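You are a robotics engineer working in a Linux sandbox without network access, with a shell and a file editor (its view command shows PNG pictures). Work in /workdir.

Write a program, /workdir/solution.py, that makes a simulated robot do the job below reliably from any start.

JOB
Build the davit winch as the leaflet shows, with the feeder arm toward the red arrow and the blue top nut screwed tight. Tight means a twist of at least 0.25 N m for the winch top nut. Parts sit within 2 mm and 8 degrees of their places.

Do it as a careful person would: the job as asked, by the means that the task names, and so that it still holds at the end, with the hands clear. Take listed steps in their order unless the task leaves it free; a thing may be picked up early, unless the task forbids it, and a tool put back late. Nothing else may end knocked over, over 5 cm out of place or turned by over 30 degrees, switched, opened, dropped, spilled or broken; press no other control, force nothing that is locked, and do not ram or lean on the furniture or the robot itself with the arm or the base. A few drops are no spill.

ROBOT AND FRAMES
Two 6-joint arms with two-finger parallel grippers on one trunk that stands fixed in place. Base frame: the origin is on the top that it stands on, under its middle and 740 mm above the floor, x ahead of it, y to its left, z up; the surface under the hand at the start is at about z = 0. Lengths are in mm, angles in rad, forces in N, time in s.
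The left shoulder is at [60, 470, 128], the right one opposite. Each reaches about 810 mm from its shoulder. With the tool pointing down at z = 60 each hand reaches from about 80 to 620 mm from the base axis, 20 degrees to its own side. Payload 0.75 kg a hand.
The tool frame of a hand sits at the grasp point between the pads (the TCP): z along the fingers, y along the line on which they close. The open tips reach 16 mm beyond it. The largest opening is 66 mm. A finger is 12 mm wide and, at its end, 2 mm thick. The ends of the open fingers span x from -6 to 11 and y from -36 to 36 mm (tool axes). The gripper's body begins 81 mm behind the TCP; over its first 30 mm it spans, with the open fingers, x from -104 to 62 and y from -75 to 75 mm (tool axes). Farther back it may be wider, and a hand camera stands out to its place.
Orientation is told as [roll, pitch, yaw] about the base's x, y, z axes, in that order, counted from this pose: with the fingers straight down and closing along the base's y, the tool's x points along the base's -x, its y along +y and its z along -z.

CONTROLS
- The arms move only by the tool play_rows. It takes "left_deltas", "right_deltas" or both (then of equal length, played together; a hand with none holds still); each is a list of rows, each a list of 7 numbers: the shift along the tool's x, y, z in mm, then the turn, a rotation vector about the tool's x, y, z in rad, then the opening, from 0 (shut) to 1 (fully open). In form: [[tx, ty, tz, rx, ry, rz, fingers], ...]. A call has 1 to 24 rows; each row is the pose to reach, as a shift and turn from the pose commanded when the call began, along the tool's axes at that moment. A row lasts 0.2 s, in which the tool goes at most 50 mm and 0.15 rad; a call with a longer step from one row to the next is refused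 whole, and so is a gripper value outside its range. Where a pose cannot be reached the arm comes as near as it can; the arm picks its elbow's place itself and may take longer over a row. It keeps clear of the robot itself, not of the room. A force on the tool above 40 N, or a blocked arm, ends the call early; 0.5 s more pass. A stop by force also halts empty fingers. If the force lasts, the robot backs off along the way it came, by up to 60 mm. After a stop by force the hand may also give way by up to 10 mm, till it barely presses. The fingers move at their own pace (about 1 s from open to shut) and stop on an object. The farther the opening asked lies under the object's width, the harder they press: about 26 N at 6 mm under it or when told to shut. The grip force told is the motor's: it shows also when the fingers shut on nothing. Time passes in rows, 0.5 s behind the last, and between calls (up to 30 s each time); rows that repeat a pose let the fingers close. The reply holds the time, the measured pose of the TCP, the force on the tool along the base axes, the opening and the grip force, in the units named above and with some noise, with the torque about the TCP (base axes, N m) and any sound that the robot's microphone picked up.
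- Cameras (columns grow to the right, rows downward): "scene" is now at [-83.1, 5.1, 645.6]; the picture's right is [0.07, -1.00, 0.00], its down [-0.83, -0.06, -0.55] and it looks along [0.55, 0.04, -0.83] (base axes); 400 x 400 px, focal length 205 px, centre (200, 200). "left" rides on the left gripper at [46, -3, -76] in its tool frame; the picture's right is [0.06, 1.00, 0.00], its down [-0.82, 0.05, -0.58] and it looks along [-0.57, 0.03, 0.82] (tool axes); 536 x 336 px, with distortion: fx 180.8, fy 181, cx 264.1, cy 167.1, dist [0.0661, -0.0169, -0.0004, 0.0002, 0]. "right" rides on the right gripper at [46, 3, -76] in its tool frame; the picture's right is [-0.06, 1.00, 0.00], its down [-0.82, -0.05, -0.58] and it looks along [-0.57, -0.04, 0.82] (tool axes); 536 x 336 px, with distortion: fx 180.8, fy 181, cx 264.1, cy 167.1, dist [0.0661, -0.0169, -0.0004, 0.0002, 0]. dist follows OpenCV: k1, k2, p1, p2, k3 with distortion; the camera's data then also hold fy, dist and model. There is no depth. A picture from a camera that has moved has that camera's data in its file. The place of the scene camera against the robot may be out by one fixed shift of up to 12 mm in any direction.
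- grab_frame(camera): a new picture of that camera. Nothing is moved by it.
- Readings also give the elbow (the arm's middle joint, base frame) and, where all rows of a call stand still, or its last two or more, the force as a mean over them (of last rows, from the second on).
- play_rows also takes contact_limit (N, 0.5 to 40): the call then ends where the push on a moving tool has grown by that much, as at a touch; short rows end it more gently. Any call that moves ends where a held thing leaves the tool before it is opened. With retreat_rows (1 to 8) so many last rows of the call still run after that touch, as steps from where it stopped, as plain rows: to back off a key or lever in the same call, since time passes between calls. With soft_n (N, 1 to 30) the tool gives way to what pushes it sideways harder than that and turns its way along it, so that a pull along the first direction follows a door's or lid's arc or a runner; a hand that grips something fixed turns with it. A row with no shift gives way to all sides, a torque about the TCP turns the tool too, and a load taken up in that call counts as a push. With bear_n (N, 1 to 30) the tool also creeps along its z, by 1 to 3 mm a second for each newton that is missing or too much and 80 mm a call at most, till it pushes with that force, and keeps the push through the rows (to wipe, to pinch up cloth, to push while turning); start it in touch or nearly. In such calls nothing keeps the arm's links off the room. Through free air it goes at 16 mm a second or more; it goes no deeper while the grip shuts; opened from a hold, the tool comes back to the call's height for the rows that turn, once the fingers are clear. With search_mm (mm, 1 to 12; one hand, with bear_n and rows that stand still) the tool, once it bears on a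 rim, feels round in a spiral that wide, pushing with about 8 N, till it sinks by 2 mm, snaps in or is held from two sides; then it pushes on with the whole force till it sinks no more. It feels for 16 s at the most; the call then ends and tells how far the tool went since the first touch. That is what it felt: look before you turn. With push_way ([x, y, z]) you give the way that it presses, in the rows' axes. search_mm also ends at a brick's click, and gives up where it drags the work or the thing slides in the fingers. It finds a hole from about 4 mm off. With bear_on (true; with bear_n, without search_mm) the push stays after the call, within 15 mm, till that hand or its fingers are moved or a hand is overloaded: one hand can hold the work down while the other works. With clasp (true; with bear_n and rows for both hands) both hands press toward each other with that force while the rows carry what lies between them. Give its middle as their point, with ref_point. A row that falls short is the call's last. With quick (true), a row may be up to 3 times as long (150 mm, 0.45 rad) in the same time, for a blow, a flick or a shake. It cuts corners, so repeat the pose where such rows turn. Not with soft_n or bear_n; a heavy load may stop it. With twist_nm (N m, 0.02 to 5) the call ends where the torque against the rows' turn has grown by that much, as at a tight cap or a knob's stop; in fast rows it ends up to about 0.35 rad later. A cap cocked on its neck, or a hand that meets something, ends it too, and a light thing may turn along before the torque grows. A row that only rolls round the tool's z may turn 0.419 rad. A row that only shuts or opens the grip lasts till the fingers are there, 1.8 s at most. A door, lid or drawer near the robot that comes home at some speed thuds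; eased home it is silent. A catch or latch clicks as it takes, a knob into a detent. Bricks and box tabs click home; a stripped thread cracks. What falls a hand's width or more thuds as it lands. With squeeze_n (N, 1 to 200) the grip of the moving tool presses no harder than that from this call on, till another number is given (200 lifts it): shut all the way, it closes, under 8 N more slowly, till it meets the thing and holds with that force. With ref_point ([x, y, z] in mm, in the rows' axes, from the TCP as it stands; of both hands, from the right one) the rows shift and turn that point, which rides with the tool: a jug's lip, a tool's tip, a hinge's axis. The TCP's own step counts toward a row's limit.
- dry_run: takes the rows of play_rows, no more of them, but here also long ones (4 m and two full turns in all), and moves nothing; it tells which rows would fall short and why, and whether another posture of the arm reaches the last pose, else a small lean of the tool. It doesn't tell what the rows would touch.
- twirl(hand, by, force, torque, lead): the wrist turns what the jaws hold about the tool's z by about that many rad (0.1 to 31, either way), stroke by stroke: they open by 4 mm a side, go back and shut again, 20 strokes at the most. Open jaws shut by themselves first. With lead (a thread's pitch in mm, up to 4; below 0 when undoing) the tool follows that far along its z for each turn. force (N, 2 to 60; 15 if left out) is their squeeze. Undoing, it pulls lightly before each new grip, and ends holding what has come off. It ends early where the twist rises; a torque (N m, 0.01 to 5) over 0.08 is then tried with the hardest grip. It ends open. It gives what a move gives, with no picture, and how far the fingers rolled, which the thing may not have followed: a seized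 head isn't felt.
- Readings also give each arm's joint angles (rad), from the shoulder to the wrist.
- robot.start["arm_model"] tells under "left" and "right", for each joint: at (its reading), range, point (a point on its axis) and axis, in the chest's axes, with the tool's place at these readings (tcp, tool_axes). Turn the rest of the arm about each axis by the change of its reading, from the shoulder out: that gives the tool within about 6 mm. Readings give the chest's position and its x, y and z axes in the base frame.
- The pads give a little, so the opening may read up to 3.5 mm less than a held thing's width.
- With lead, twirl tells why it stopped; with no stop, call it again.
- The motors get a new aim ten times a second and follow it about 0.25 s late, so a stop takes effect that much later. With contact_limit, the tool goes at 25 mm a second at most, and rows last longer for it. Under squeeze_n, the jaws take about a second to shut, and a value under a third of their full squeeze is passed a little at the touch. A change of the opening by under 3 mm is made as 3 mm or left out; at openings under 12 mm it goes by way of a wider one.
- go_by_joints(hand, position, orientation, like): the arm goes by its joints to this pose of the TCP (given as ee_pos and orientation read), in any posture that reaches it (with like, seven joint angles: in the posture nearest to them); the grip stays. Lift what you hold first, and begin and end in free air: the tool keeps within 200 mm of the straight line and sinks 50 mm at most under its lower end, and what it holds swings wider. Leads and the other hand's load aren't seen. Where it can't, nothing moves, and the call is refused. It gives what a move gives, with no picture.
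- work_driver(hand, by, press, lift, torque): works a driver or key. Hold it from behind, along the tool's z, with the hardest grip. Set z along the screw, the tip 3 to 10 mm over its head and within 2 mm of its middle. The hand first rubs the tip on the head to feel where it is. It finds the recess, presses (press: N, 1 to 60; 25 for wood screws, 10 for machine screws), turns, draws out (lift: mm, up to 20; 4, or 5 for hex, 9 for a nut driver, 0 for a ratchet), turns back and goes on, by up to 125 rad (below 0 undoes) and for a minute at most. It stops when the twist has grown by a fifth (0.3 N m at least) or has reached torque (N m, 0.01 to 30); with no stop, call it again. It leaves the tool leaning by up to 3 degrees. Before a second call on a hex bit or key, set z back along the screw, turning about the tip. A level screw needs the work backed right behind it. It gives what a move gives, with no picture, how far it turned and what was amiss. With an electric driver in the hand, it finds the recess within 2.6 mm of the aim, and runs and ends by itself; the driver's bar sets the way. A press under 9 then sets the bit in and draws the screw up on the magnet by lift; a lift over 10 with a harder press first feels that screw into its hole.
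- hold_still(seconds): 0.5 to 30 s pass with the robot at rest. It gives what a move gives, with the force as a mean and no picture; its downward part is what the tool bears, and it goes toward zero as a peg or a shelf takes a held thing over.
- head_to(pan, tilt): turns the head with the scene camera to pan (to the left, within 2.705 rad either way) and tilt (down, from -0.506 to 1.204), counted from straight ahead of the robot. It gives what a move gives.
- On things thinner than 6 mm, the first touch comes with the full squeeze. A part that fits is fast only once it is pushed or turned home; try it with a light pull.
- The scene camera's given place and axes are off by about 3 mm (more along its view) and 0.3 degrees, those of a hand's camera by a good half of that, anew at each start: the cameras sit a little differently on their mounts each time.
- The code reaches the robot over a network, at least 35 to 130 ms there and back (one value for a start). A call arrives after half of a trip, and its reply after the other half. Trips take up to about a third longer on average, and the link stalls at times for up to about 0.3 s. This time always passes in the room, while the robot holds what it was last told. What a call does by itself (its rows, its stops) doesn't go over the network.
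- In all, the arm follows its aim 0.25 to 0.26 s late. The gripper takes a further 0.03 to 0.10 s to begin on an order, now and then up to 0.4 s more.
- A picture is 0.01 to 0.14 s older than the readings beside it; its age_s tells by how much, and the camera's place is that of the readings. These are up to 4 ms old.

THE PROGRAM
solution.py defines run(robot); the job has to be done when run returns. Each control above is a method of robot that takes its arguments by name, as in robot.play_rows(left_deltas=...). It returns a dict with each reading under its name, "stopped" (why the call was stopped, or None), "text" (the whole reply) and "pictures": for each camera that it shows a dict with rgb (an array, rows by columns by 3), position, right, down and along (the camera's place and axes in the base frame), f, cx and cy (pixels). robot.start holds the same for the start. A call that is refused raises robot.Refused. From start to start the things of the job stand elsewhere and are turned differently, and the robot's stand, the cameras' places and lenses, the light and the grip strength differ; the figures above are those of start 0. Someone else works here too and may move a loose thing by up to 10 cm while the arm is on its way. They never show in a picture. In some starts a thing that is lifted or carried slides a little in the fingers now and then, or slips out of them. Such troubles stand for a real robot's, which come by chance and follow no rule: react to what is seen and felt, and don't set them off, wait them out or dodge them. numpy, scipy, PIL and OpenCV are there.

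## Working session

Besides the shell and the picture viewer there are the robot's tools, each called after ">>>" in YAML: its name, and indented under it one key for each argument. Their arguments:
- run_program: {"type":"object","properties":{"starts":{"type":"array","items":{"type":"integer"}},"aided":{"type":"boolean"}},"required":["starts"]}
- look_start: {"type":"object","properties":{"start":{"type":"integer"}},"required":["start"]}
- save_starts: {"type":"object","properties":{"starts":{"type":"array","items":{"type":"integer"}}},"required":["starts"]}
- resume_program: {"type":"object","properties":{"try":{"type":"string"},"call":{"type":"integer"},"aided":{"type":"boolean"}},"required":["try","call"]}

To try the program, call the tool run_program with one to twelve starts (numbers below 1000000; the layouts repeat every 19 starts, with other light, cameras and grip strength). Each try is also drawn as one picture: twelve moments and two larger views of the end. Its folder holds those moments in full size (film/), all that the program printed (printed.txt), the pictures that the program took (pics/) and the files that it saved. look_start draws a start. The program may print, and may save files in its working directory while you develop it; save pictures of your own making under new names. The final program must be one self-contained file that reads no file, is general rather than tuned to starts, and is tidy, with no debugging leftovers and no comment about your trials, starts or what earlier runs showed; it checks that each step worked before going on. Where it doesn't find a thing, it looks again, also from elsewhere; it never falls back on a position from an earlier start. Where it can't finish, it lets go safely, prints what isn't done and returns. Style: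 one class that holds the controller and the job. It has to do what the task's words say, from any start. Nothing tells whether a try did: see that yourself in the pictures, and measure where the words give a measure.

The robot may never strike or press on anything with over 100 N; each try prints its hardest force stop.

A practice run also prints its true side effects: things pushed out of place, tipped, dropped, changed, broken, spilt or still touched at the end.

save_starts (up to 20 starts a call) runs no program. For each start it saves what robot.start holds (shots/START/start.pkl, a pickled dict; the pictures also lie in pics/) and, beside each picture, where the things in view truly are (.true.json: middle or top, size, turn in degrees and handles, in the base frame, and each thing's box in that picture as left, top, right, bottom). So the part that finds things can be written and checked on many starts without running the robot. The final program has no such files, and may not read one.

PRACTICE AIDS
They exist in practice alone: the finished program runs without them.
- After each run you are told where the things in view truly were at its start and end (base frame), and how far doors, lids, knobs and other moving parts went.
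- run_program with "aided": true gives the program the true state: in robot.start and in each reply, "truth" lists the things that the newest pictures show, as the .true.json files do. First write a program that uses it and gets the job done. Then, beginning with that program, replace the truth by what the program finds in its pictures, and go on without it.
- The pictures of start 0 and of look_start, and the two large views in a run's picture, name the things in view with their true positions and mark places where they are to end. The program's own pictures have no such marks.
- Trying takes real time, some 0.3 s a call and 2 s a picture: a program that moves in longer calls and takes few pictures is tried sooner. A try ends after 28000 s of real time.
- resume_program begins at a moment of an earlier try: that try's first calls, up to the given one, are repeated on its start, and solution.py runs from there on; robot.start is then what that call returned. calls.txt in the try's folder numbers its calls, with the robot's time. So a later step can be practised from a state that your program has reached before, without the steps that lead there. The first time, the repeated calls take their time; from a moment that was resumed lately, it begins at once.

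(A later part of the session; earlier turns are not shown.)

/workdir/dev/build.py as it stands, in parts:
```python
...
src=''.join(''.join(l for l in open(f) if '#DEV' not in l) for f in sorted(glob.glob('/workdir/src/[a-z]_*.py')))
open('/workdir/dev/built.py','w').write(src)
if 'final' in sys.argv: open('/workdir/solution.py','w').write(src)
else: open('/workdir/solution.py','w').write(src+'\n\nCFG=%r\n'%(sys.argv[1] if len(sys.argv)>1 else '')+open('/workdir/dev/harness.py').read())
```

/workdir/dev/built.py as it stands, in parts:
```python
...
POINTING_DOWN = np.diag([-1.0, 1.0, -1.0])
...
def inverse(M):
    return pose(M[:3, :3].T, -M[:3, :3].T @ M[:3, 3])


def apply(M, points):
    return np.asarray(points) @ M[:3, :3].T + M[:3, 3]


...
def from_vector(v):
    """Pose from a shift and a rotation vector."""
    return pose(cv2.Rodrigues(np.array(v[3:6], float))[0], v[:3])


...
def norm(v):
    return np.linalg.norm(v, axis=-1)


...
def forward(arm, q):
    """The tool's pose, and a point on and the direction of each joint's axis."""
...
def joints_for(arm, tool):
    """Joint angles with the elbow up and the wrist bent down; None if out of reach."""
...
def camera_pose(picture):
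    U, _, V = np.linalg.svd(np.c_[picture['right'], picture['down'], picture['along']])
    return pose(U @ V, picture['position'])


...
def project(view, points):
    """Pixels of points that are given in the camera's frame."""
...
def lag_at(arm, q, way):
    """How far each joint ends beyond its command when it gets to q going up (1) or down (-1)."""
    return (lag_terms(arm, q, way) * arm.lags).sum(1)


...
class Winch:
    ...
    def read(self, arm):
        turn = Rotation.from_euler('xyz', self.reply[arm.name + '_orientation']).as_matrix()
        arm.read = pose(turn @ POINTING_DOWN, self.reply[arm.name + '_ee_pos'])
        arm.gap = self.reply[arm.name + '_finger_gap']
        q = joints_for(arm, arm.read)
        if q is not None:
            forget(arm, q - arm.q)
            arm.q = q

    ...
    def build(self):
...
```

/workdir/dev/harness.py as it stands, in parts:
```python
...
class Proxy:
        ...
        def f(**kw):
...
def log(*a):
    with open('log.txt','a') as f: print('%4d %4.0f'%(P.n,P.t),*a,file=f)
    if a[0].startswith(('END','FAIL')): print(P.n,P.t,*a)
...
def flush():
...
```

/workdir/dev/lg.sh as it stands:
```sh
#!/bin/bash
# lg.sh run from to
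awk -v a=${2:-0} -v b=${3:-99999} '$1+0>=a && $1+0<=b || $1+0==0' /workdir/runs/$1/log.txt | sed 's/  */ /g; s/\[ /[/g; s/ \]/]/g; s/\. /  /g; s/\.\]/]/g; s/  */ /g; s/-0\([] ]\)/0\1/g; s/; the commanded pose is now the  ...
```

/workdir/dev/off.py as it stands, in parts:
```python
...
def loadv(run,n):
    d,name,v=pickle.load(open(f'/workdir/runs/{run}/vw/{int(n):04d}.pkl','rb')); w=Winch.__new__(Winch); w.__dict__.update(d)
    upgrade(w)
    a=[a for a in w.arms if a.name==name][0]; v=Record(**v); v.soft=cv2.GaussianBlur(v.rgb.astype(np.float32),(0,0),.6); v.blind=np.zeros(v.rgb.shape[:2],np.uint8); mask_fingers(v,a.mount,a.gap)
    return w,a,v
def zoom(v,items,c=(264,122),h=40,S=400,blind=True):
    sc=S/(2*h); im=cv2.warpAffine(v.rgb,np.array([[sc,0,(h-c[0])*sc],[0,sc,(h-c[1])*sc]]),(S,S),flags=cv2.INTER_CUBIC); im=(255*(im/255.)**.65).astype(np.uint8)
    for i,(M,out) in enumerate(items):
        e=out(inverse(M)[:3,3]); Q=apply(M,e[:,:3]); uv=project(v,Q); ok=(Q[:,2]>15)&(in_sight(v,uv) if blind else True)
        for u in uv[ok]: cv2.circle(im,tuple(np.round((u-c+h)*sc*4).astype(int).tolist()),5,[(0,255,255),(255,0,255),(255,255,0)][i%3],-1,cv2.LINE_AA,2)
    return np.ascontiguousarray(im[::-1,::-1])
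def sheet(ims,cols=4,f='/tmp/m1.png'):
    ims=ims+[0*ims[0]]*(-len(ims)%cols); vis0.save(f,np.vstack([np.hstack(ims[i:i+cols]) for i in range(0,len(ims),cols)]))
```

```bash
cd /workdir/dev; cat > replay.py <<'E'
# replay.py run lastpic : feeds the recorded pictures of a run to the present program
import sys,os,glob,json,pickle,shutil
run_name,last=sys.argv[1],int(sys.argv[2])
CFG='draw=1,calls=5000'
exec(open('/workdir/dev/built.py').read()); exec(open('/workdir/dev/harness.py').read())
fs=sorted(glob.glob(f'/workdir/runs/{run_name}/pics/*.png'),key=lambda f:int(os.path.basename(f).split('_')[0]))
def load(f):
    j=json.load(open(f[:-3]+'json')); j['rgb']=cv2.imread(f)[...,::-1].copy(); j['n'],j['cam']=os.path.basename(f)[:-4].split('_'); j['n']=int(j['n']); return j
pics=[load(f) for f in fs if int(os.path.basename(f).split('_')[0])<=last]
class Robot:
    Refused=KeyError
    def __init__(s):
        s.start=pickle.load(open('/workdir/shots/%s/start.pkl'%run_name.split('start')[1],'rb')); s.rep=dict(s.start,stopped=None,text='')
        s.queue=[p for p in pics if p['n']>0]
    def setpose(s,h,M):
        s.rep[h+'_ee_pos']=M[:3,3].tolist(); s.rep[h+'_orientation']=Rotation.from_matrix(M[:3,:3]@POINTING_DOWN).as_euler('xyz').tolist()
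    def grab_frame(s,camera):
        p=s.queue.pop(0); assert p['cam']==camera,(p['n'],camera); P.n=p['n']-1
        if camera!='scene':
            a=[a for a in W.arms if a.name==camera][0]; d=norm((camera_pose(p)@inverse(a.given)-a.read)[:3,3])
            if d>1: log('DIVERGED',p['n'],d); s.setpose(camera,camera_pose(p)@inverse(a.given)); W.reply=dict(s.rep); W.read(a)
        return dict(s.rep,pictures={camera:p})
    def go_by_joints(s,**k): return dict(s.rep)
    def play_rows(s,**k):
        a=[a for a in W.arms if a.name+'_deltas' in k][0]; row=k[a.name+'_deltas'][-1]; M=a.command@from_vector(np.array(row[:6]))
        if s.queue and s.queue[0]['cam']==a.name:
            N=camera_pose(s.queue[0])@inverse(a.given)
            if norm((N-M)[:3,3])<25: M=N
            elif norm((M-a.command)[:3,3])<.01: M=a.read
            else: q=joints_for(a,M); M=forward(a,q+lag_at(a,q,np.sign(q-a.q)))[0]
        else: q=joints_for(a,M); M=forward(a,q+lag_at(a,q,np.sign(q-a.q)))[0]
        s.setpose(a.name,M); s.rep[a.name+'_finger_gap']=row[6]*66 or (a.gap if a.held else W.width-1.5); return dict(s.rep)
class Rep(Dev):
    def pick(s,leg): s.width=leg.hold.width; super().pick(leg)
out=f'/workdir/runs/rep_{run_name}'; shutil.rmtree(out,ignore_errors=True); os.makedirs(out); os.chdir(out)
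P=Proxy(Robot()); W=Rep(P)
try: W.build()
except (IndexError,AssertionError) as e: print('ended',P.n,repr(e))
flush()
E
(python3 replay.py 044_start152 190 & python3 replay.py 044_start160 216; wait); ./lg.sh rep_044_start152 | grep -c DIVERGED; ./lg.sh rep_044_start160 | grep -c DIVERGED; ./lg.sh rep_044_start152 157 | cut -c1-170;  ./lg.sh rep_044_start160 162 | cut -c1-170
```

```text
ended 217 IndexError('pop from empty list')
ended 191 IndexError('pop from empty list')
7
8
 157 0 SEEN pawl 0.79/38 [0.1 0 0] ped 0.82/100 odd 0.6 d [0 -0.3 -0.5]
 157 0 SNAP 02
 157 0 PLAN axle left cost 0.9 link 27 tilt 20.0 yaw -70.0 -94.6 from [301 -70] to [385 108 36] 2.0s
 158 0 travel right [390 -480 300] miss [-0.1 -0.3 0.6]
 159 0 travel left [300 -69 97] miss [-4.2 0.5 -1.7]
 161 0 part 0.80/67 odd 0.5 at [301.8 -69.8] -0.0 moved [1 0.1] arm [-0.1 0.1 0] | ped none 1.00
 162 0 straight z 65.4 miss [-2.4 1.5 -3] [0 0 -0.3] F [0.0, 0.0, 0.2]
 162 0 nudge z 53.6 miss [-2.4 1.5 -3] [0 0 -0.3]
 163 0 part 0.77/65 odd 0.7 at [301.9 -69.9] -0.0 moved [0.1 -0.1] arm [-0.1 0.1 -0.1] | ped none 1.00
 164 0 nudge z 32.6 miss [1.5 -2.8 2.1] [-0.4 -0.5 0.1]
 165 0 part 0.74/62 odd 0.5 at [301.9 -69.8] -0.0 moved [0 0] arm [-0.1 0.1 0] | ped none 0.89
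 166 0 nudge z 28.6 miss [1.3 -1.4 -0.6] [0.3 -0.3 0.2]
 167 0 part 0.67/55 odd 0.8 at [301.9 -70] -0.0 moved [0 -0.1] arm [0.1 0 0.1] | ped none 0.90
 168 0 gap 0 -> 6.5 0.2
 169 0 straight z 82.8 miss [1.1 0.4 0.3] [0 0 0.1] F [0.0, 0.0, 0.2]
 170 0 DIVERGED 171 6.620459342917747
 171 0 watch ['0.36/8', '0.29/7', '0.41/9'] dgrip [0 0 0] [0 0 0] off [-4.2 -193.1 10.6] [0.8 0.6 25] | ped none 1.00
 172 0 travel left [385 108 101] miss [0 1.3 -4.6]
 173 0 watch ['0.32/7', '0.35/7'] dgrip [0 0 0] [0 0 0] off [-1.3 0.9 28.3] [0.1 0.6 -0.4] | ped 0.97/142 odd 1.3 d [-0.5 -0.1 -0.8]
 175 0 watch ['0.27/6', '0.45/9'] dgrip [0 0 0] [0 0 0] off [-2.6 0.3 13.5] [-0.2 0.5 -0.4] | ped 0.94/112 odd 0.8 d [-0.2 0 -0.3]
 175 0 lower 55.2 -> 50.0 [-2.6 0.3] [-0.2 0.5 -0.4] F [0 0 0]
 177 0 watch ['0.32/7', '0.58/14'] dgrip [1 0 0.1] [0 0.3 0] off [-0.4 0.8 8.2] [0 0.4 0.1] | ped 0.95/106 odd 1.1 d [0 -0.2 -0.2]
 177 0 lower 47.2 -> 44.7 [-0.4 0.8] [0 0.4 0.1] F [0 0 0]
 179 0 watch ['0.38/6'] dgrip [0 0 0] [0 0 0] off [0.4 0.5 5.4] [-0.2 0.4 -0.1] | ped 0.97/106 odd 0.3 d [0 0 -0.1]
 179 0 lower 40.2 -> 41.9 [0.4 0.5] [-0.2 0.4 -0.1] F [0 0 0]
 181 0 watch ['0.31/5'] dgrip [0 0 0] [0 0 0] off [1.1 -0.7 5] [-0.4 0.3 -0.1] | ped 0.99/109 odd 0.4 d [0 0 0]
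 181 0 lower 34.5 -> 41.5 [1.1 -0.7] [-0.4 0.3 -0.1] F [0 0 0]
 184 0 watch ['0.33/2'] dgrip [0 0 0] [0 0 0] off [1.6 -1.7 -3.6] [-0.7 -0.6 0] | ped 0.97/93 odd 1.2 d [-0.1 -0.2 -0.2]
 184 0 lower 31.5 -> 32.9 [1.6 -1.7] [-0.7 -0.6 0] F [0 0 0]
 186 0 gap 14.0 -> 14.0 0.2
 187 0 straight z 109.7 miss [0.7 0.6 0.4] [0 0 0.1] F [0.0, 0.0, 0.2]
 187 0 DIVERGED 188 25.11853212737704
 188 0 UNSEEN axle 0.08/2 [0 -0.1 0.5] ped 0.94/130 odd 0.8 d [-0.2 0.2 -0.5]
 189 0 travel left [390 113 181] miss [0.1 1.1 -3.1]
 190 0 UNSEEN axle 0.21/5 [-0.5 -0.3 0.8] ped 0.87/166 odd 0.8 d [-0.2 0.3 -0.3]
 191 0 travel left [358 143 172] miss [0.1 -0.2 0.7]
 162 0 SEEN axle 0.92/22 [-0.3 -0.1 -0.8] ped 0.89/127 odd 0.5 d [0 0.1 -0.1]
 162 0 SNAP 03
 162 0 PLAN axle right cost 0.9 link 259 tilt 20.0 yaw 70.0 65.3 from [342 -114] to [333 55 36] 1.0s
 163 0 travel left [390 480 300] miss [-1.9 0 -3.9]
 164 0 travel right [342 -115 97] miss [-1.1 -5.3 2.5]
 166 0 part 0.80/67 odd 1.0 at [342.1 -114.3] -0.0 moved [-0.2 -0.3] arm [0 0 0.1] | ped 0.82/92 odd 1.2 d [-0.2 0.2 -0.6]
 167 0 straight z 65.4 miss [-0.8 -0.8 -0.5] [0 0.2 0.1] F [-0.1, 0.6, 0.3]
 167 0 nudge z 53.6 miss [-0.8 -0.8 -0.5] [0 0.2 0.1]
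 168 0 part 0.83/70 odd 1.0 at [342.1 -114.2] -0.0 moved [0 0.1] arm [0 -0.1 0] | ped 0.80/67 odd 0.3 d [0 -0.1 -0.2]
 169 0 nudge z 32.6 miss [0 -1.4 -1.2] [-0.1 0.1 0.1]
 170 0 part 0.90/75 odd 1.1 at [342.2 -114.2] -0.0 moved [0.1 0] arm [0 0 0.1] | ped 0.86/68 odd 0.6 d [-0.2 0.1 -0.2]
 171 0 nudge z 28.6 miss [-0.6 -1.6 0.2] [-0.4 0.2 0.1]
 172 0 part 0.88/70 odd 0.9 at [342.2 -114.2] -0.0 moved [0 0] arm [0 -0.1 0.1] | ped 0.79/62 odd 0.6 d [0.1 0 -0.1]
 173 0 gap 0 -> 6.5 0.1
 174 0 straight z 83.5 miss [0 0.2 -2.4] [0.3 -0.2 -0.2] F [-0.1, 0.6, 0.3]
 176 0 watch ['0.78/14', '0.94/16', '0.94/16'] dgrip [0.4 -0.1 0.1] [0.1 0.1 0] off [23 -167.9 12.8] [0.1 -0.2 4.6] | ped none 0.93
 177 0 travel right [332 53 102] miss [-2.1 -0.1 0.6]
 178 0 watch ['0.82/14', '0.89/16'] dgrip [0 0 0] [0 0 0] off [-2.6 -0.3 34] [-0.2 0.3 0] | ped 0.93/145 odd 0.7 d [-0.3 0.2 -0.3]
 180 0 watch ['0.82/14', '0.89/16'] dgrip [0 0 0] [0 0 0] off [-1 0 18.3] [-0.4 0.1 -0.4] | ped 0.92/111 odd 0.6 d [0.1 -0.2 0]
 180 0 lower 55.2 -> 54.8 [-1 0] [-0.4 0.1 -0.4] F [0 1 0]
 182 0 watch ['0.88/15', '0.94/16'] dgrip [0 0 0] [0 0 0] off [-0.4 -2.4 11.1] [-1.2 0 -0.1] | ped 0.91/98 odd 0.7 d [-0.1 -0.1 -0.1]
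 182 0 lower 50.7 -> 47.6 [-0.4 -2.4] [-1.2 0 -0.1] F [0 1 0]
 184 0 watch ['0.41/7', '0.86/19'] dgrip [1 -0.1 2.7] [0 0 0] off [1.1 1.6 4.2] [0.2 -0.3 -0.8] | ped 0.88/92 odd 0.9 d [-0.2 0.1 -0.2]
 184 0 lower 40.2 -> 40.7 [1.1 1.6] [0.2 -0.3 -0.8] F [0 1 0]
 186 0 watch ['0.77/10'] dgrip [0 0 0] [0 0 0] off [1 1.6 4.2] [0.4 -0.4 -0.4] | ped 0.88/92 odd 1.1 d [0.1 0.1 -0.1]
 186 0 lower 34.5 -> 40.7 [1 1.6] [0.4 -0.4 -0.4] F [0 1 0]
 189 0 watch ['0.58/7'] dgrip [0 0 0] [0 0 0] off [2.2 4.5 2.6] [1.7 -1 -0.2] | ped 0.89/94 odd 0.6 d [-0.1 0.1 -0.1]
 189 0 lower 31.5 -> 39.1 [2.2 4.5] [1.7 -1 -0.2] F [0 1 0]
 190 0  {'bear_n': 5,  'search_mm': 3} | stopped: None | 
 191 0 regain right [0 0 0] 
 192 0 watch ['0.29/2', '0.50/3'] dgrip [0 0 0] [0 0 0] off [2.7 7 -0.9] [0.6 -0.6 0.2] | ped 0.82/86 odd 0.5 d [0 -0.1 0.1]
 192 0 FELT [1 3 -3.4] level 35.6 F [-0.1, 0.6, 0.3]
 192 0 RETRY home
 193 0 straight z 104.8 miss [0.9 -0.5 0.3] [-0.1 -0.2 0] F [-0.1, 0.6, 0.3]
 193 0 DIVERGED 194 1.8872792457209402
 194 0 watch ['0.38/8', '0.78/18', '0.83/19'] dgrip [1.2 0.1 0] [0 0.6 0] off [2.2 5.3 31.8] [0.2 -0.4 0] | ped 0.90/145 odd 0.8 d [0.2 -0.2 -0.4]
 197 0 watch ['0.83/19', '0.83/19'] dgrip [0 0 0] [0 0 0] off [-0.3 -0.8 19.8] [0 -0.4 0] | ped 0.91/113 odd 0.6 d [-0.1 0.1 0.2]
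 197 0 lower 55.2 -> 56.3 [-0.3 -0.8] [0 -0.4 0] F [0 1 0]
 199 0 watch ['0.83/19', '0.83/19'] dgrip [0 0 0] [0 0 0] off [-0.2 -0.6 14] [0.4 -0.5 -0.2] | ped 0.90/103 odd 0.2 d [0 0 -0.1]
 199 0 lower 50.7 -> 50.5 [-0.2 -0.6] [0.4 -0.5 -0.2] F [0 1 0]
 201 0 watch ['0.83/19', '0.83/20'] dgrip [0 0 0] [0 0 0] off [-0.2 -0.6 11.2] [0.7 -0.6 -0.3] | ped 0.88/97 odd 0.5 d [0 0.1 0.1]
 201 0 lower 47.2 -> 47.7 [-0.2 -0.6] [0.7 -0.6 -0.3] F [0 1 0]
 203 0 watch ['0.73/11'] dgrip [0 0 0] [0 0 0] off [0 -0.4 4.9] [1.1 -0.9 -0.1] | ped 0.91/95 odd 0.6 d [-0.2 0 0]
 203 0 lower 40.2 -> 41.4 [0 -0.4] [1.1 -0.9 -0.1] F [0 1 0]
 205 0 watch ['0.69/9'] dgrip [0 0 0] [0 0 0] off [0.4 0.7 3] [1.6 -1 -0.2] | ped 0.90/94 odd 0.8 d [-0.1 0 -0.2]
 205 0 lower 34.5 -> 39.5 [0.4 0.7] [1.6 -1 -0.2] F [0 1 0]
 207 0 watch ['0.69/9'] dgrip [0 0 0] [0 0 0] off [1.3 2.9 2.2] [1 -0.8 0.2] | ped 0.88/92 odd 0.7 d [0.2 0.1 0.1]
 207 0 lower 31.5 -> 38.7 [1.3 2.9] [1 -0.8 0.2] F [0 1 0]
 209 0 watch ['0.55/6'] dgrip [0 0 0] [0 0 0] off [1.4 4.2 1.6] [1.2 -0.7 3.2] | ped 0.87/97 odd 0.6 d [0 -0.1 -0.3]
 209 0 lower 32.5 -> 38.1 [1.6 4.1] [1.1 -0.7 -0.2] F [0 1 0]
 211 0 gap 14.0 -> 14.0 0.1
 212 0 straight z 122.5 miss [0.5 -0.3 0.3] [0 0 -0.1] F [-0.1, 0.6, 0.3]
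 213 0 DIVERGED 214 25.203552453729056
 214 0 UNSEEN axle 0.21/5 [0 0 -0.2] ped 0.85/124 odd 0.5 d [-0.1 -0.1 -0.2]
 215 0 travel right [325 36 176] miss [1 0.5 -2]
 216 0 UNSEEN axle 0.29/7 [-0.3 -0.4 -2.1] ped 0.83/173 odd 0.8 d [0.1 -0.1 0.4]
 217 0 travel right [316 19 170] miss [-0.3 0.2 0]
```

```bash
cd /workdir/dev; sed -n 140,160p ../runs/044_start152/calls.txt | tr '\n' ';'; cat > z39.py <<'E'
import sys,cv2,numpy as np
ims=[]
for spec in sys.argv[1:]:
    run,ns=spec.split(':')
    for n in ns.split(','):
        im=cv2.imread('/workdir/runs/%s/ov/%04d.jpg'%(run,int(n))); cx,cy=(536-264)*3,(336-128)*3
        im=cv2.resize(im[cy-135:cy+135,cx-135:cx+135],(400,400),interpolation=cv2.INTER_CUBIC); cv2.putText(im,run[-3:]+' '+n,(4,16),0,.55,(0,255,255),2); ims.append(im)
while len(ims)%4: ims.append(0*ims[0])
cv2.imwrite('/tmp/m1.png',np.vstack([np.hstack(ims[i:i+4]) for i in range(0,len(ims),4)]))
E
python3 z39.py rep_044_start152:167,171,173,177 rep_044_start160:178,182,184,194
```

```text
140 220.2 s play_rows;141 220.2 s grab_frame;142 221.7 s play_rows;143 223.5 s play_rows;144 223.6 s grab_frame;145 227.1 s play_rows;146 227.2 s grab_frame;147 228.7 s play_rows;148 228.8 s grab_frame;149 230.2 s play_rows;150 230.3 s grab_frame;151 231.8 s play_rows;152 231.9 s grab_frame;153 233.3 s play_rows;154 233.4 s grab_frame;155 234.8 s play_rows;156 234.9 s grab_frame;157 236.0 s play_rows;158 237.6 s play_rows;159 239.2 s play_rows;160 239.3 s grab_frame;
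```

View /tmp/m1.png

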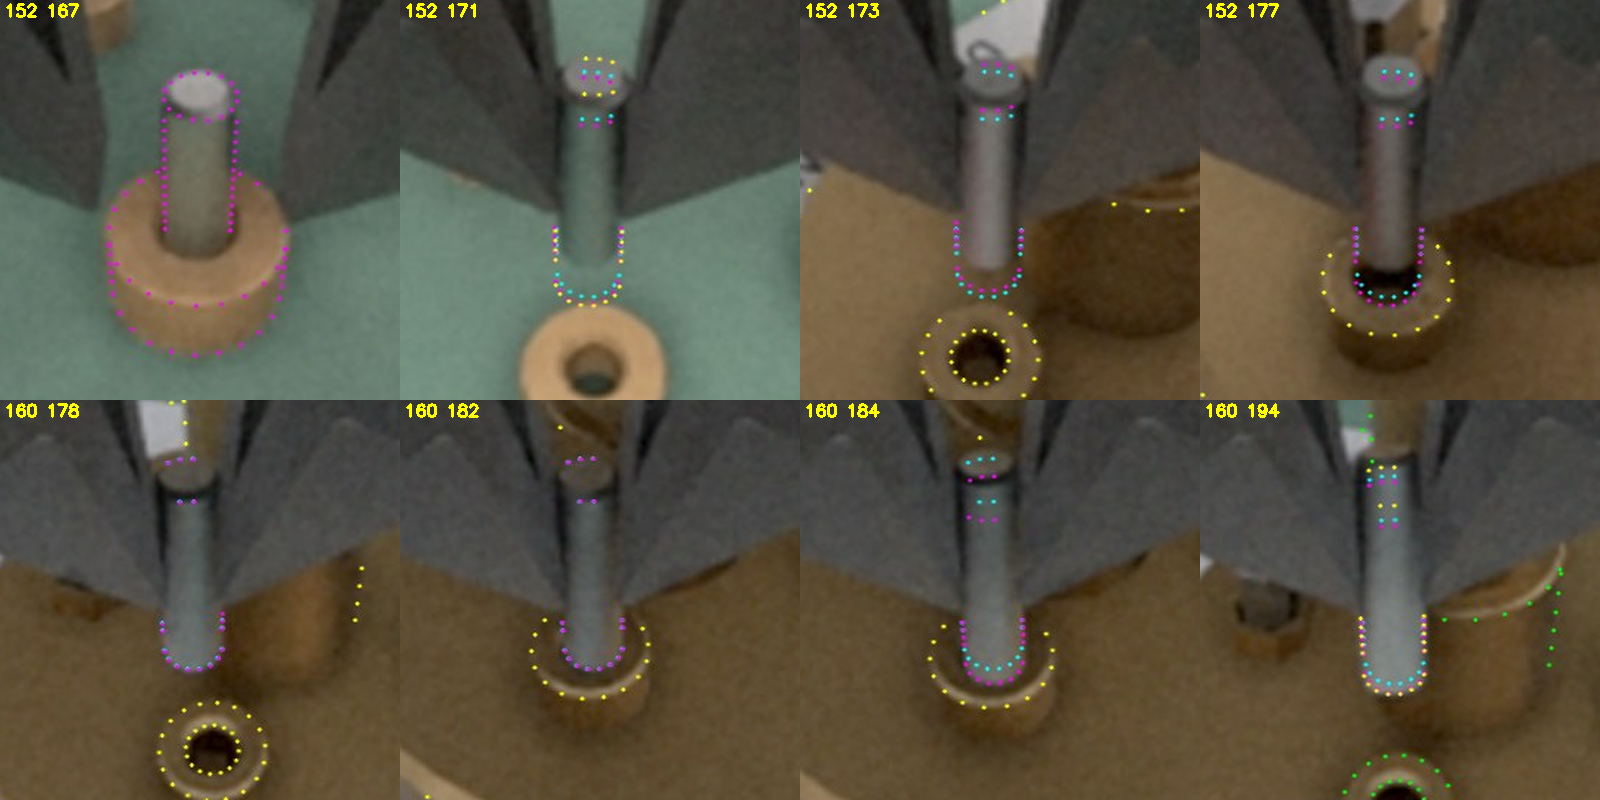

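```bash
cd /workdir/dev; cat > z40.py <<'E'
from off import *
import os,re
# gather the views of held parts of a kind from the dev runs
kind=sys.argv[1]; out=[]
for run in sorted(os.listdir('/workdir/runs')):
    if run[:3] not in ('019','020','021','030','039','045','rep'): continue
    L=open(f'/workdir/runs/{run}/log.txt').read().split('\n'); cur=None; ns=[]
    for l in L:
        t=l.split()
        if len(t)>3 and t[2]=='PLAN': cur=l.split('PLAN ')[1]; k=0
        if len(t)>3 and t[2]=='watch' and cur and cur.startswith(kind) and 'FALLEN' not in cur: ns.append((int(t[0]),k,l)); k+=1
    for n,k,l in ns:
        try: w,a,v=loadv(run,n)
        except FileNotFoundError: continue
        if a.held is None: continue
        out.append(dict(run=run,n=n,k=k,line=l))
pickle.dump(out,open('/workdir/dev/held_%s.pkl'%kind,'wb')); print(len(out))
E
python3 z40.py axle; cat > z41.py <<'E'
from off import *
D=[d for d in pickle.load(open('held_axle.pkl','rb')) if d['k']==2][::4][:20]; ims=[]
for d in D:
    w,a,v=loadv(d['run'],d['n']); M=inverse(a.mount)@a.grip@a.illusion; c=project(v,apply(M,np.array([[0,0,17.]])))[0]
    im=zoom(v,[],c,32,320); cv2.putText(im,d['run'][:3]+d['run'][9:]+' %d'%d['n'],(4,16),0,.5,(255,255,0),1); ims.append(im)
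sheet(ims,5)
E
python3 z41.py
```

```text
502
```

View /tmp/m1.png

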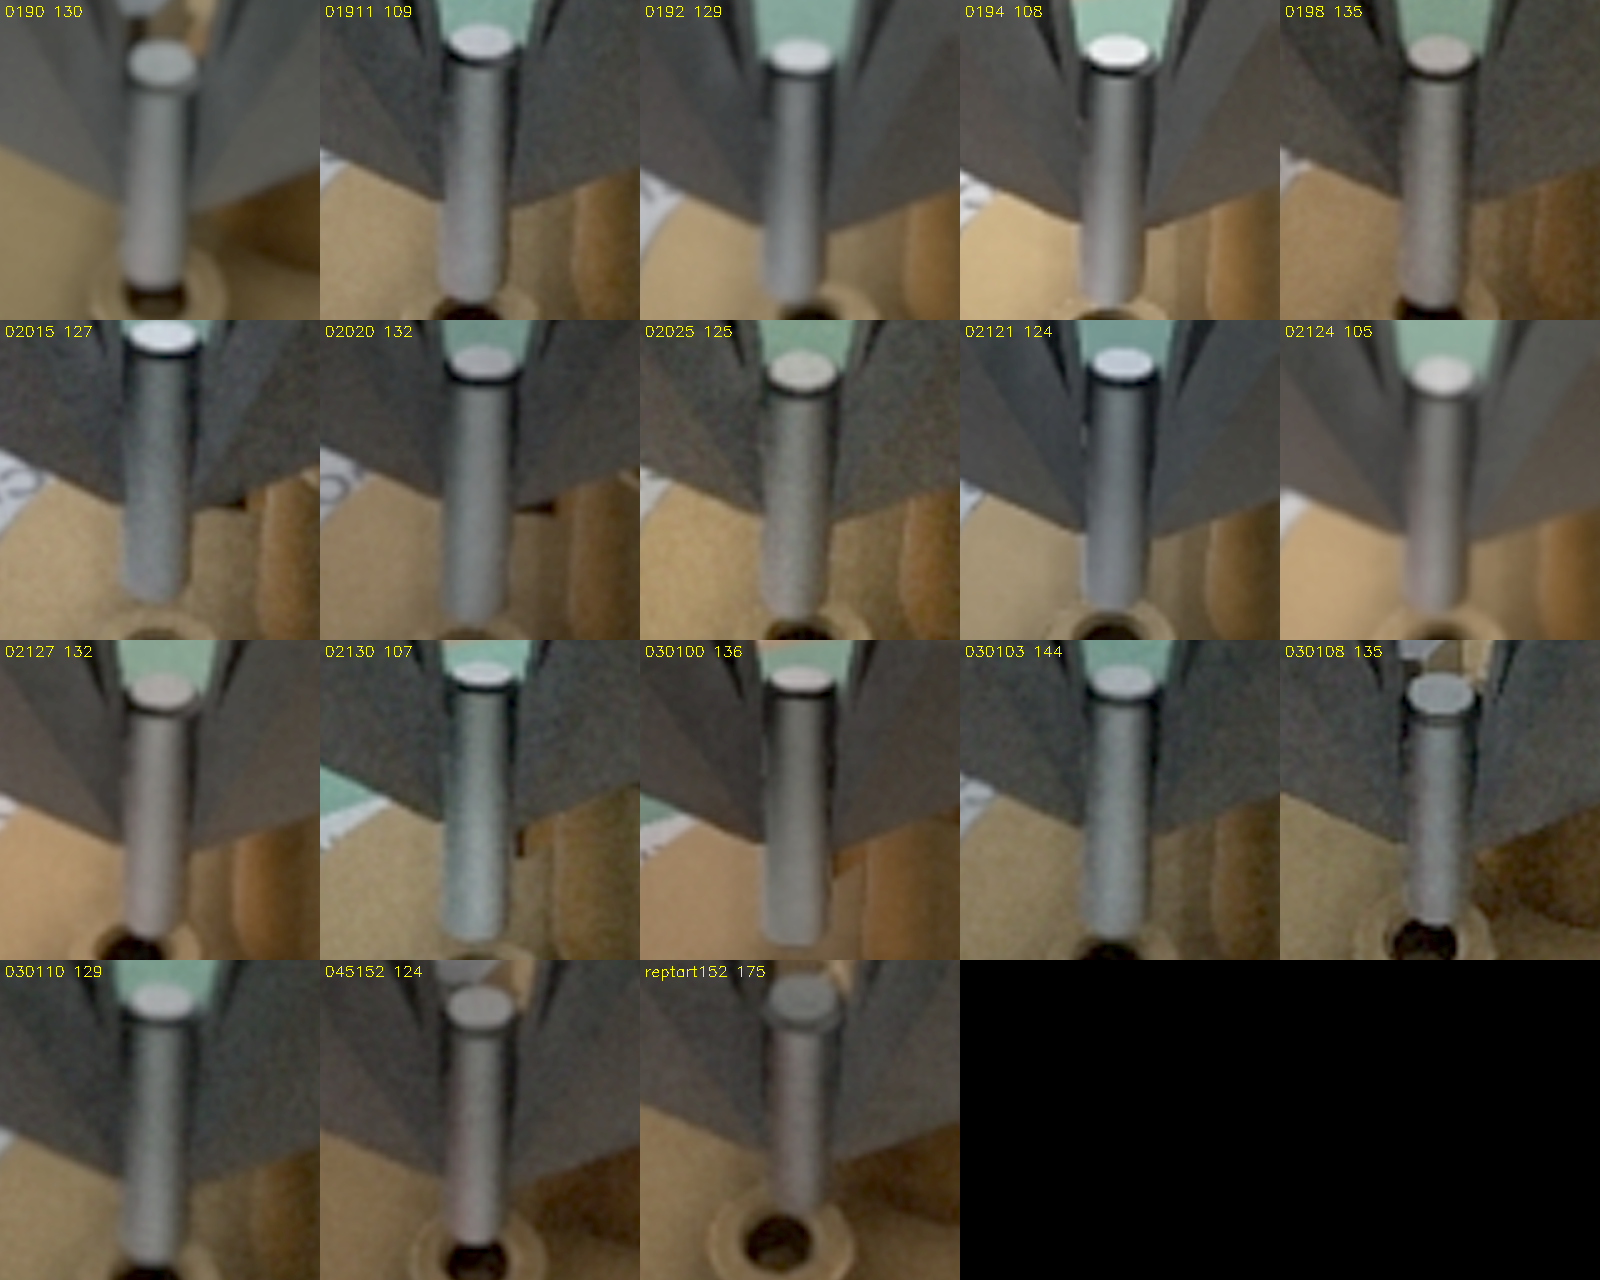

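```bash
cd /workdir; ls; wc -l src/*.py; ls dev | head -150; ls runs | tail -30
```

```text
dev
pics
runs
shots
solution.py
src
src_019
src_020
src_021
src_030
src_035
src_039
src_040
start0
  146 src/a_geometry.py
  172 src/b_vision.py
  213 src/c_shapes.py
  301 src/d_find.py
  228 src/e_plan.py
  182 src/f_motion.py
  292 src/g_look.py
  394 src/h_job.py
 1928 total
__pycache__
a1.py
a2.py
a3.py
a4.py
a5.py
a6.py
a7.py
base0.py
base1.py
build.py
built.py
c1.py
c2.py
c3.py
c4.py
crop.py
dims.py
dims2.py
e1.py
e2.py
e3.py
e31.py
e32.py
e33.py
e34.py
e35.py
e36.py
e50.py
ed.py
feels.py
final_038.py
final_040.py
fing.py
gn.py
harness.py
held_axle.pkl
j1.py
j2.py
j3.py
k1.py
kin.py
l1.py
l2.py
l3.py
lg.sh
m1.py
m2.py
mont.py
off.py
p1.py
p2.py
p3.py
p4.py
p5.py
p6.py
ped.pkl
ped0.py
ped1.py
ped2.py
ped3.py
poses1.py
q.py
r1.py
replay.py
s1.py
s2.py
s3.py
s3h.py
s4.py
s5.py
slides.py
stats.py
sum.sh
t1.py
t2.py
t3.py
t4.py
t5.py
t6.py
t7.py
t8.py
v1.py
vis0.py
x1.py
x2.py
x3.py
z1.py
z10.py
z11.py
z12.py
z13.py
z14.py
z15.py
z16.py
z17.py
z18.py
z19.py
z2.py
z20.py
z21.py
z22.py
z23.py
z24.py
z25.py
z26.py
z27.py
z28.py
z29.py
z3.py
z30.py
z31.py
z32.py
z33.py
z34.py
z35.py
z36.py
z37.py
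z38.py
z39.py
z4.py
z40.py
z41.py
z5.py
z6.py
z7.py
z8.py
z9.py
038_start123
038_start127
039_start123
042_start128
042_start129
042_start130
042_start133
042_start134
042_start135
042_start136
042_start137
042_start139
042_start141
042_start142
042_start385
044_start144
044_start146
044_start147
044_start148
044_start149
044_start152
044_start153
044_start154
044_start155
044_start158
044_start160
045_start152
045_start160
rep_044_start152
rep_044_start160
```

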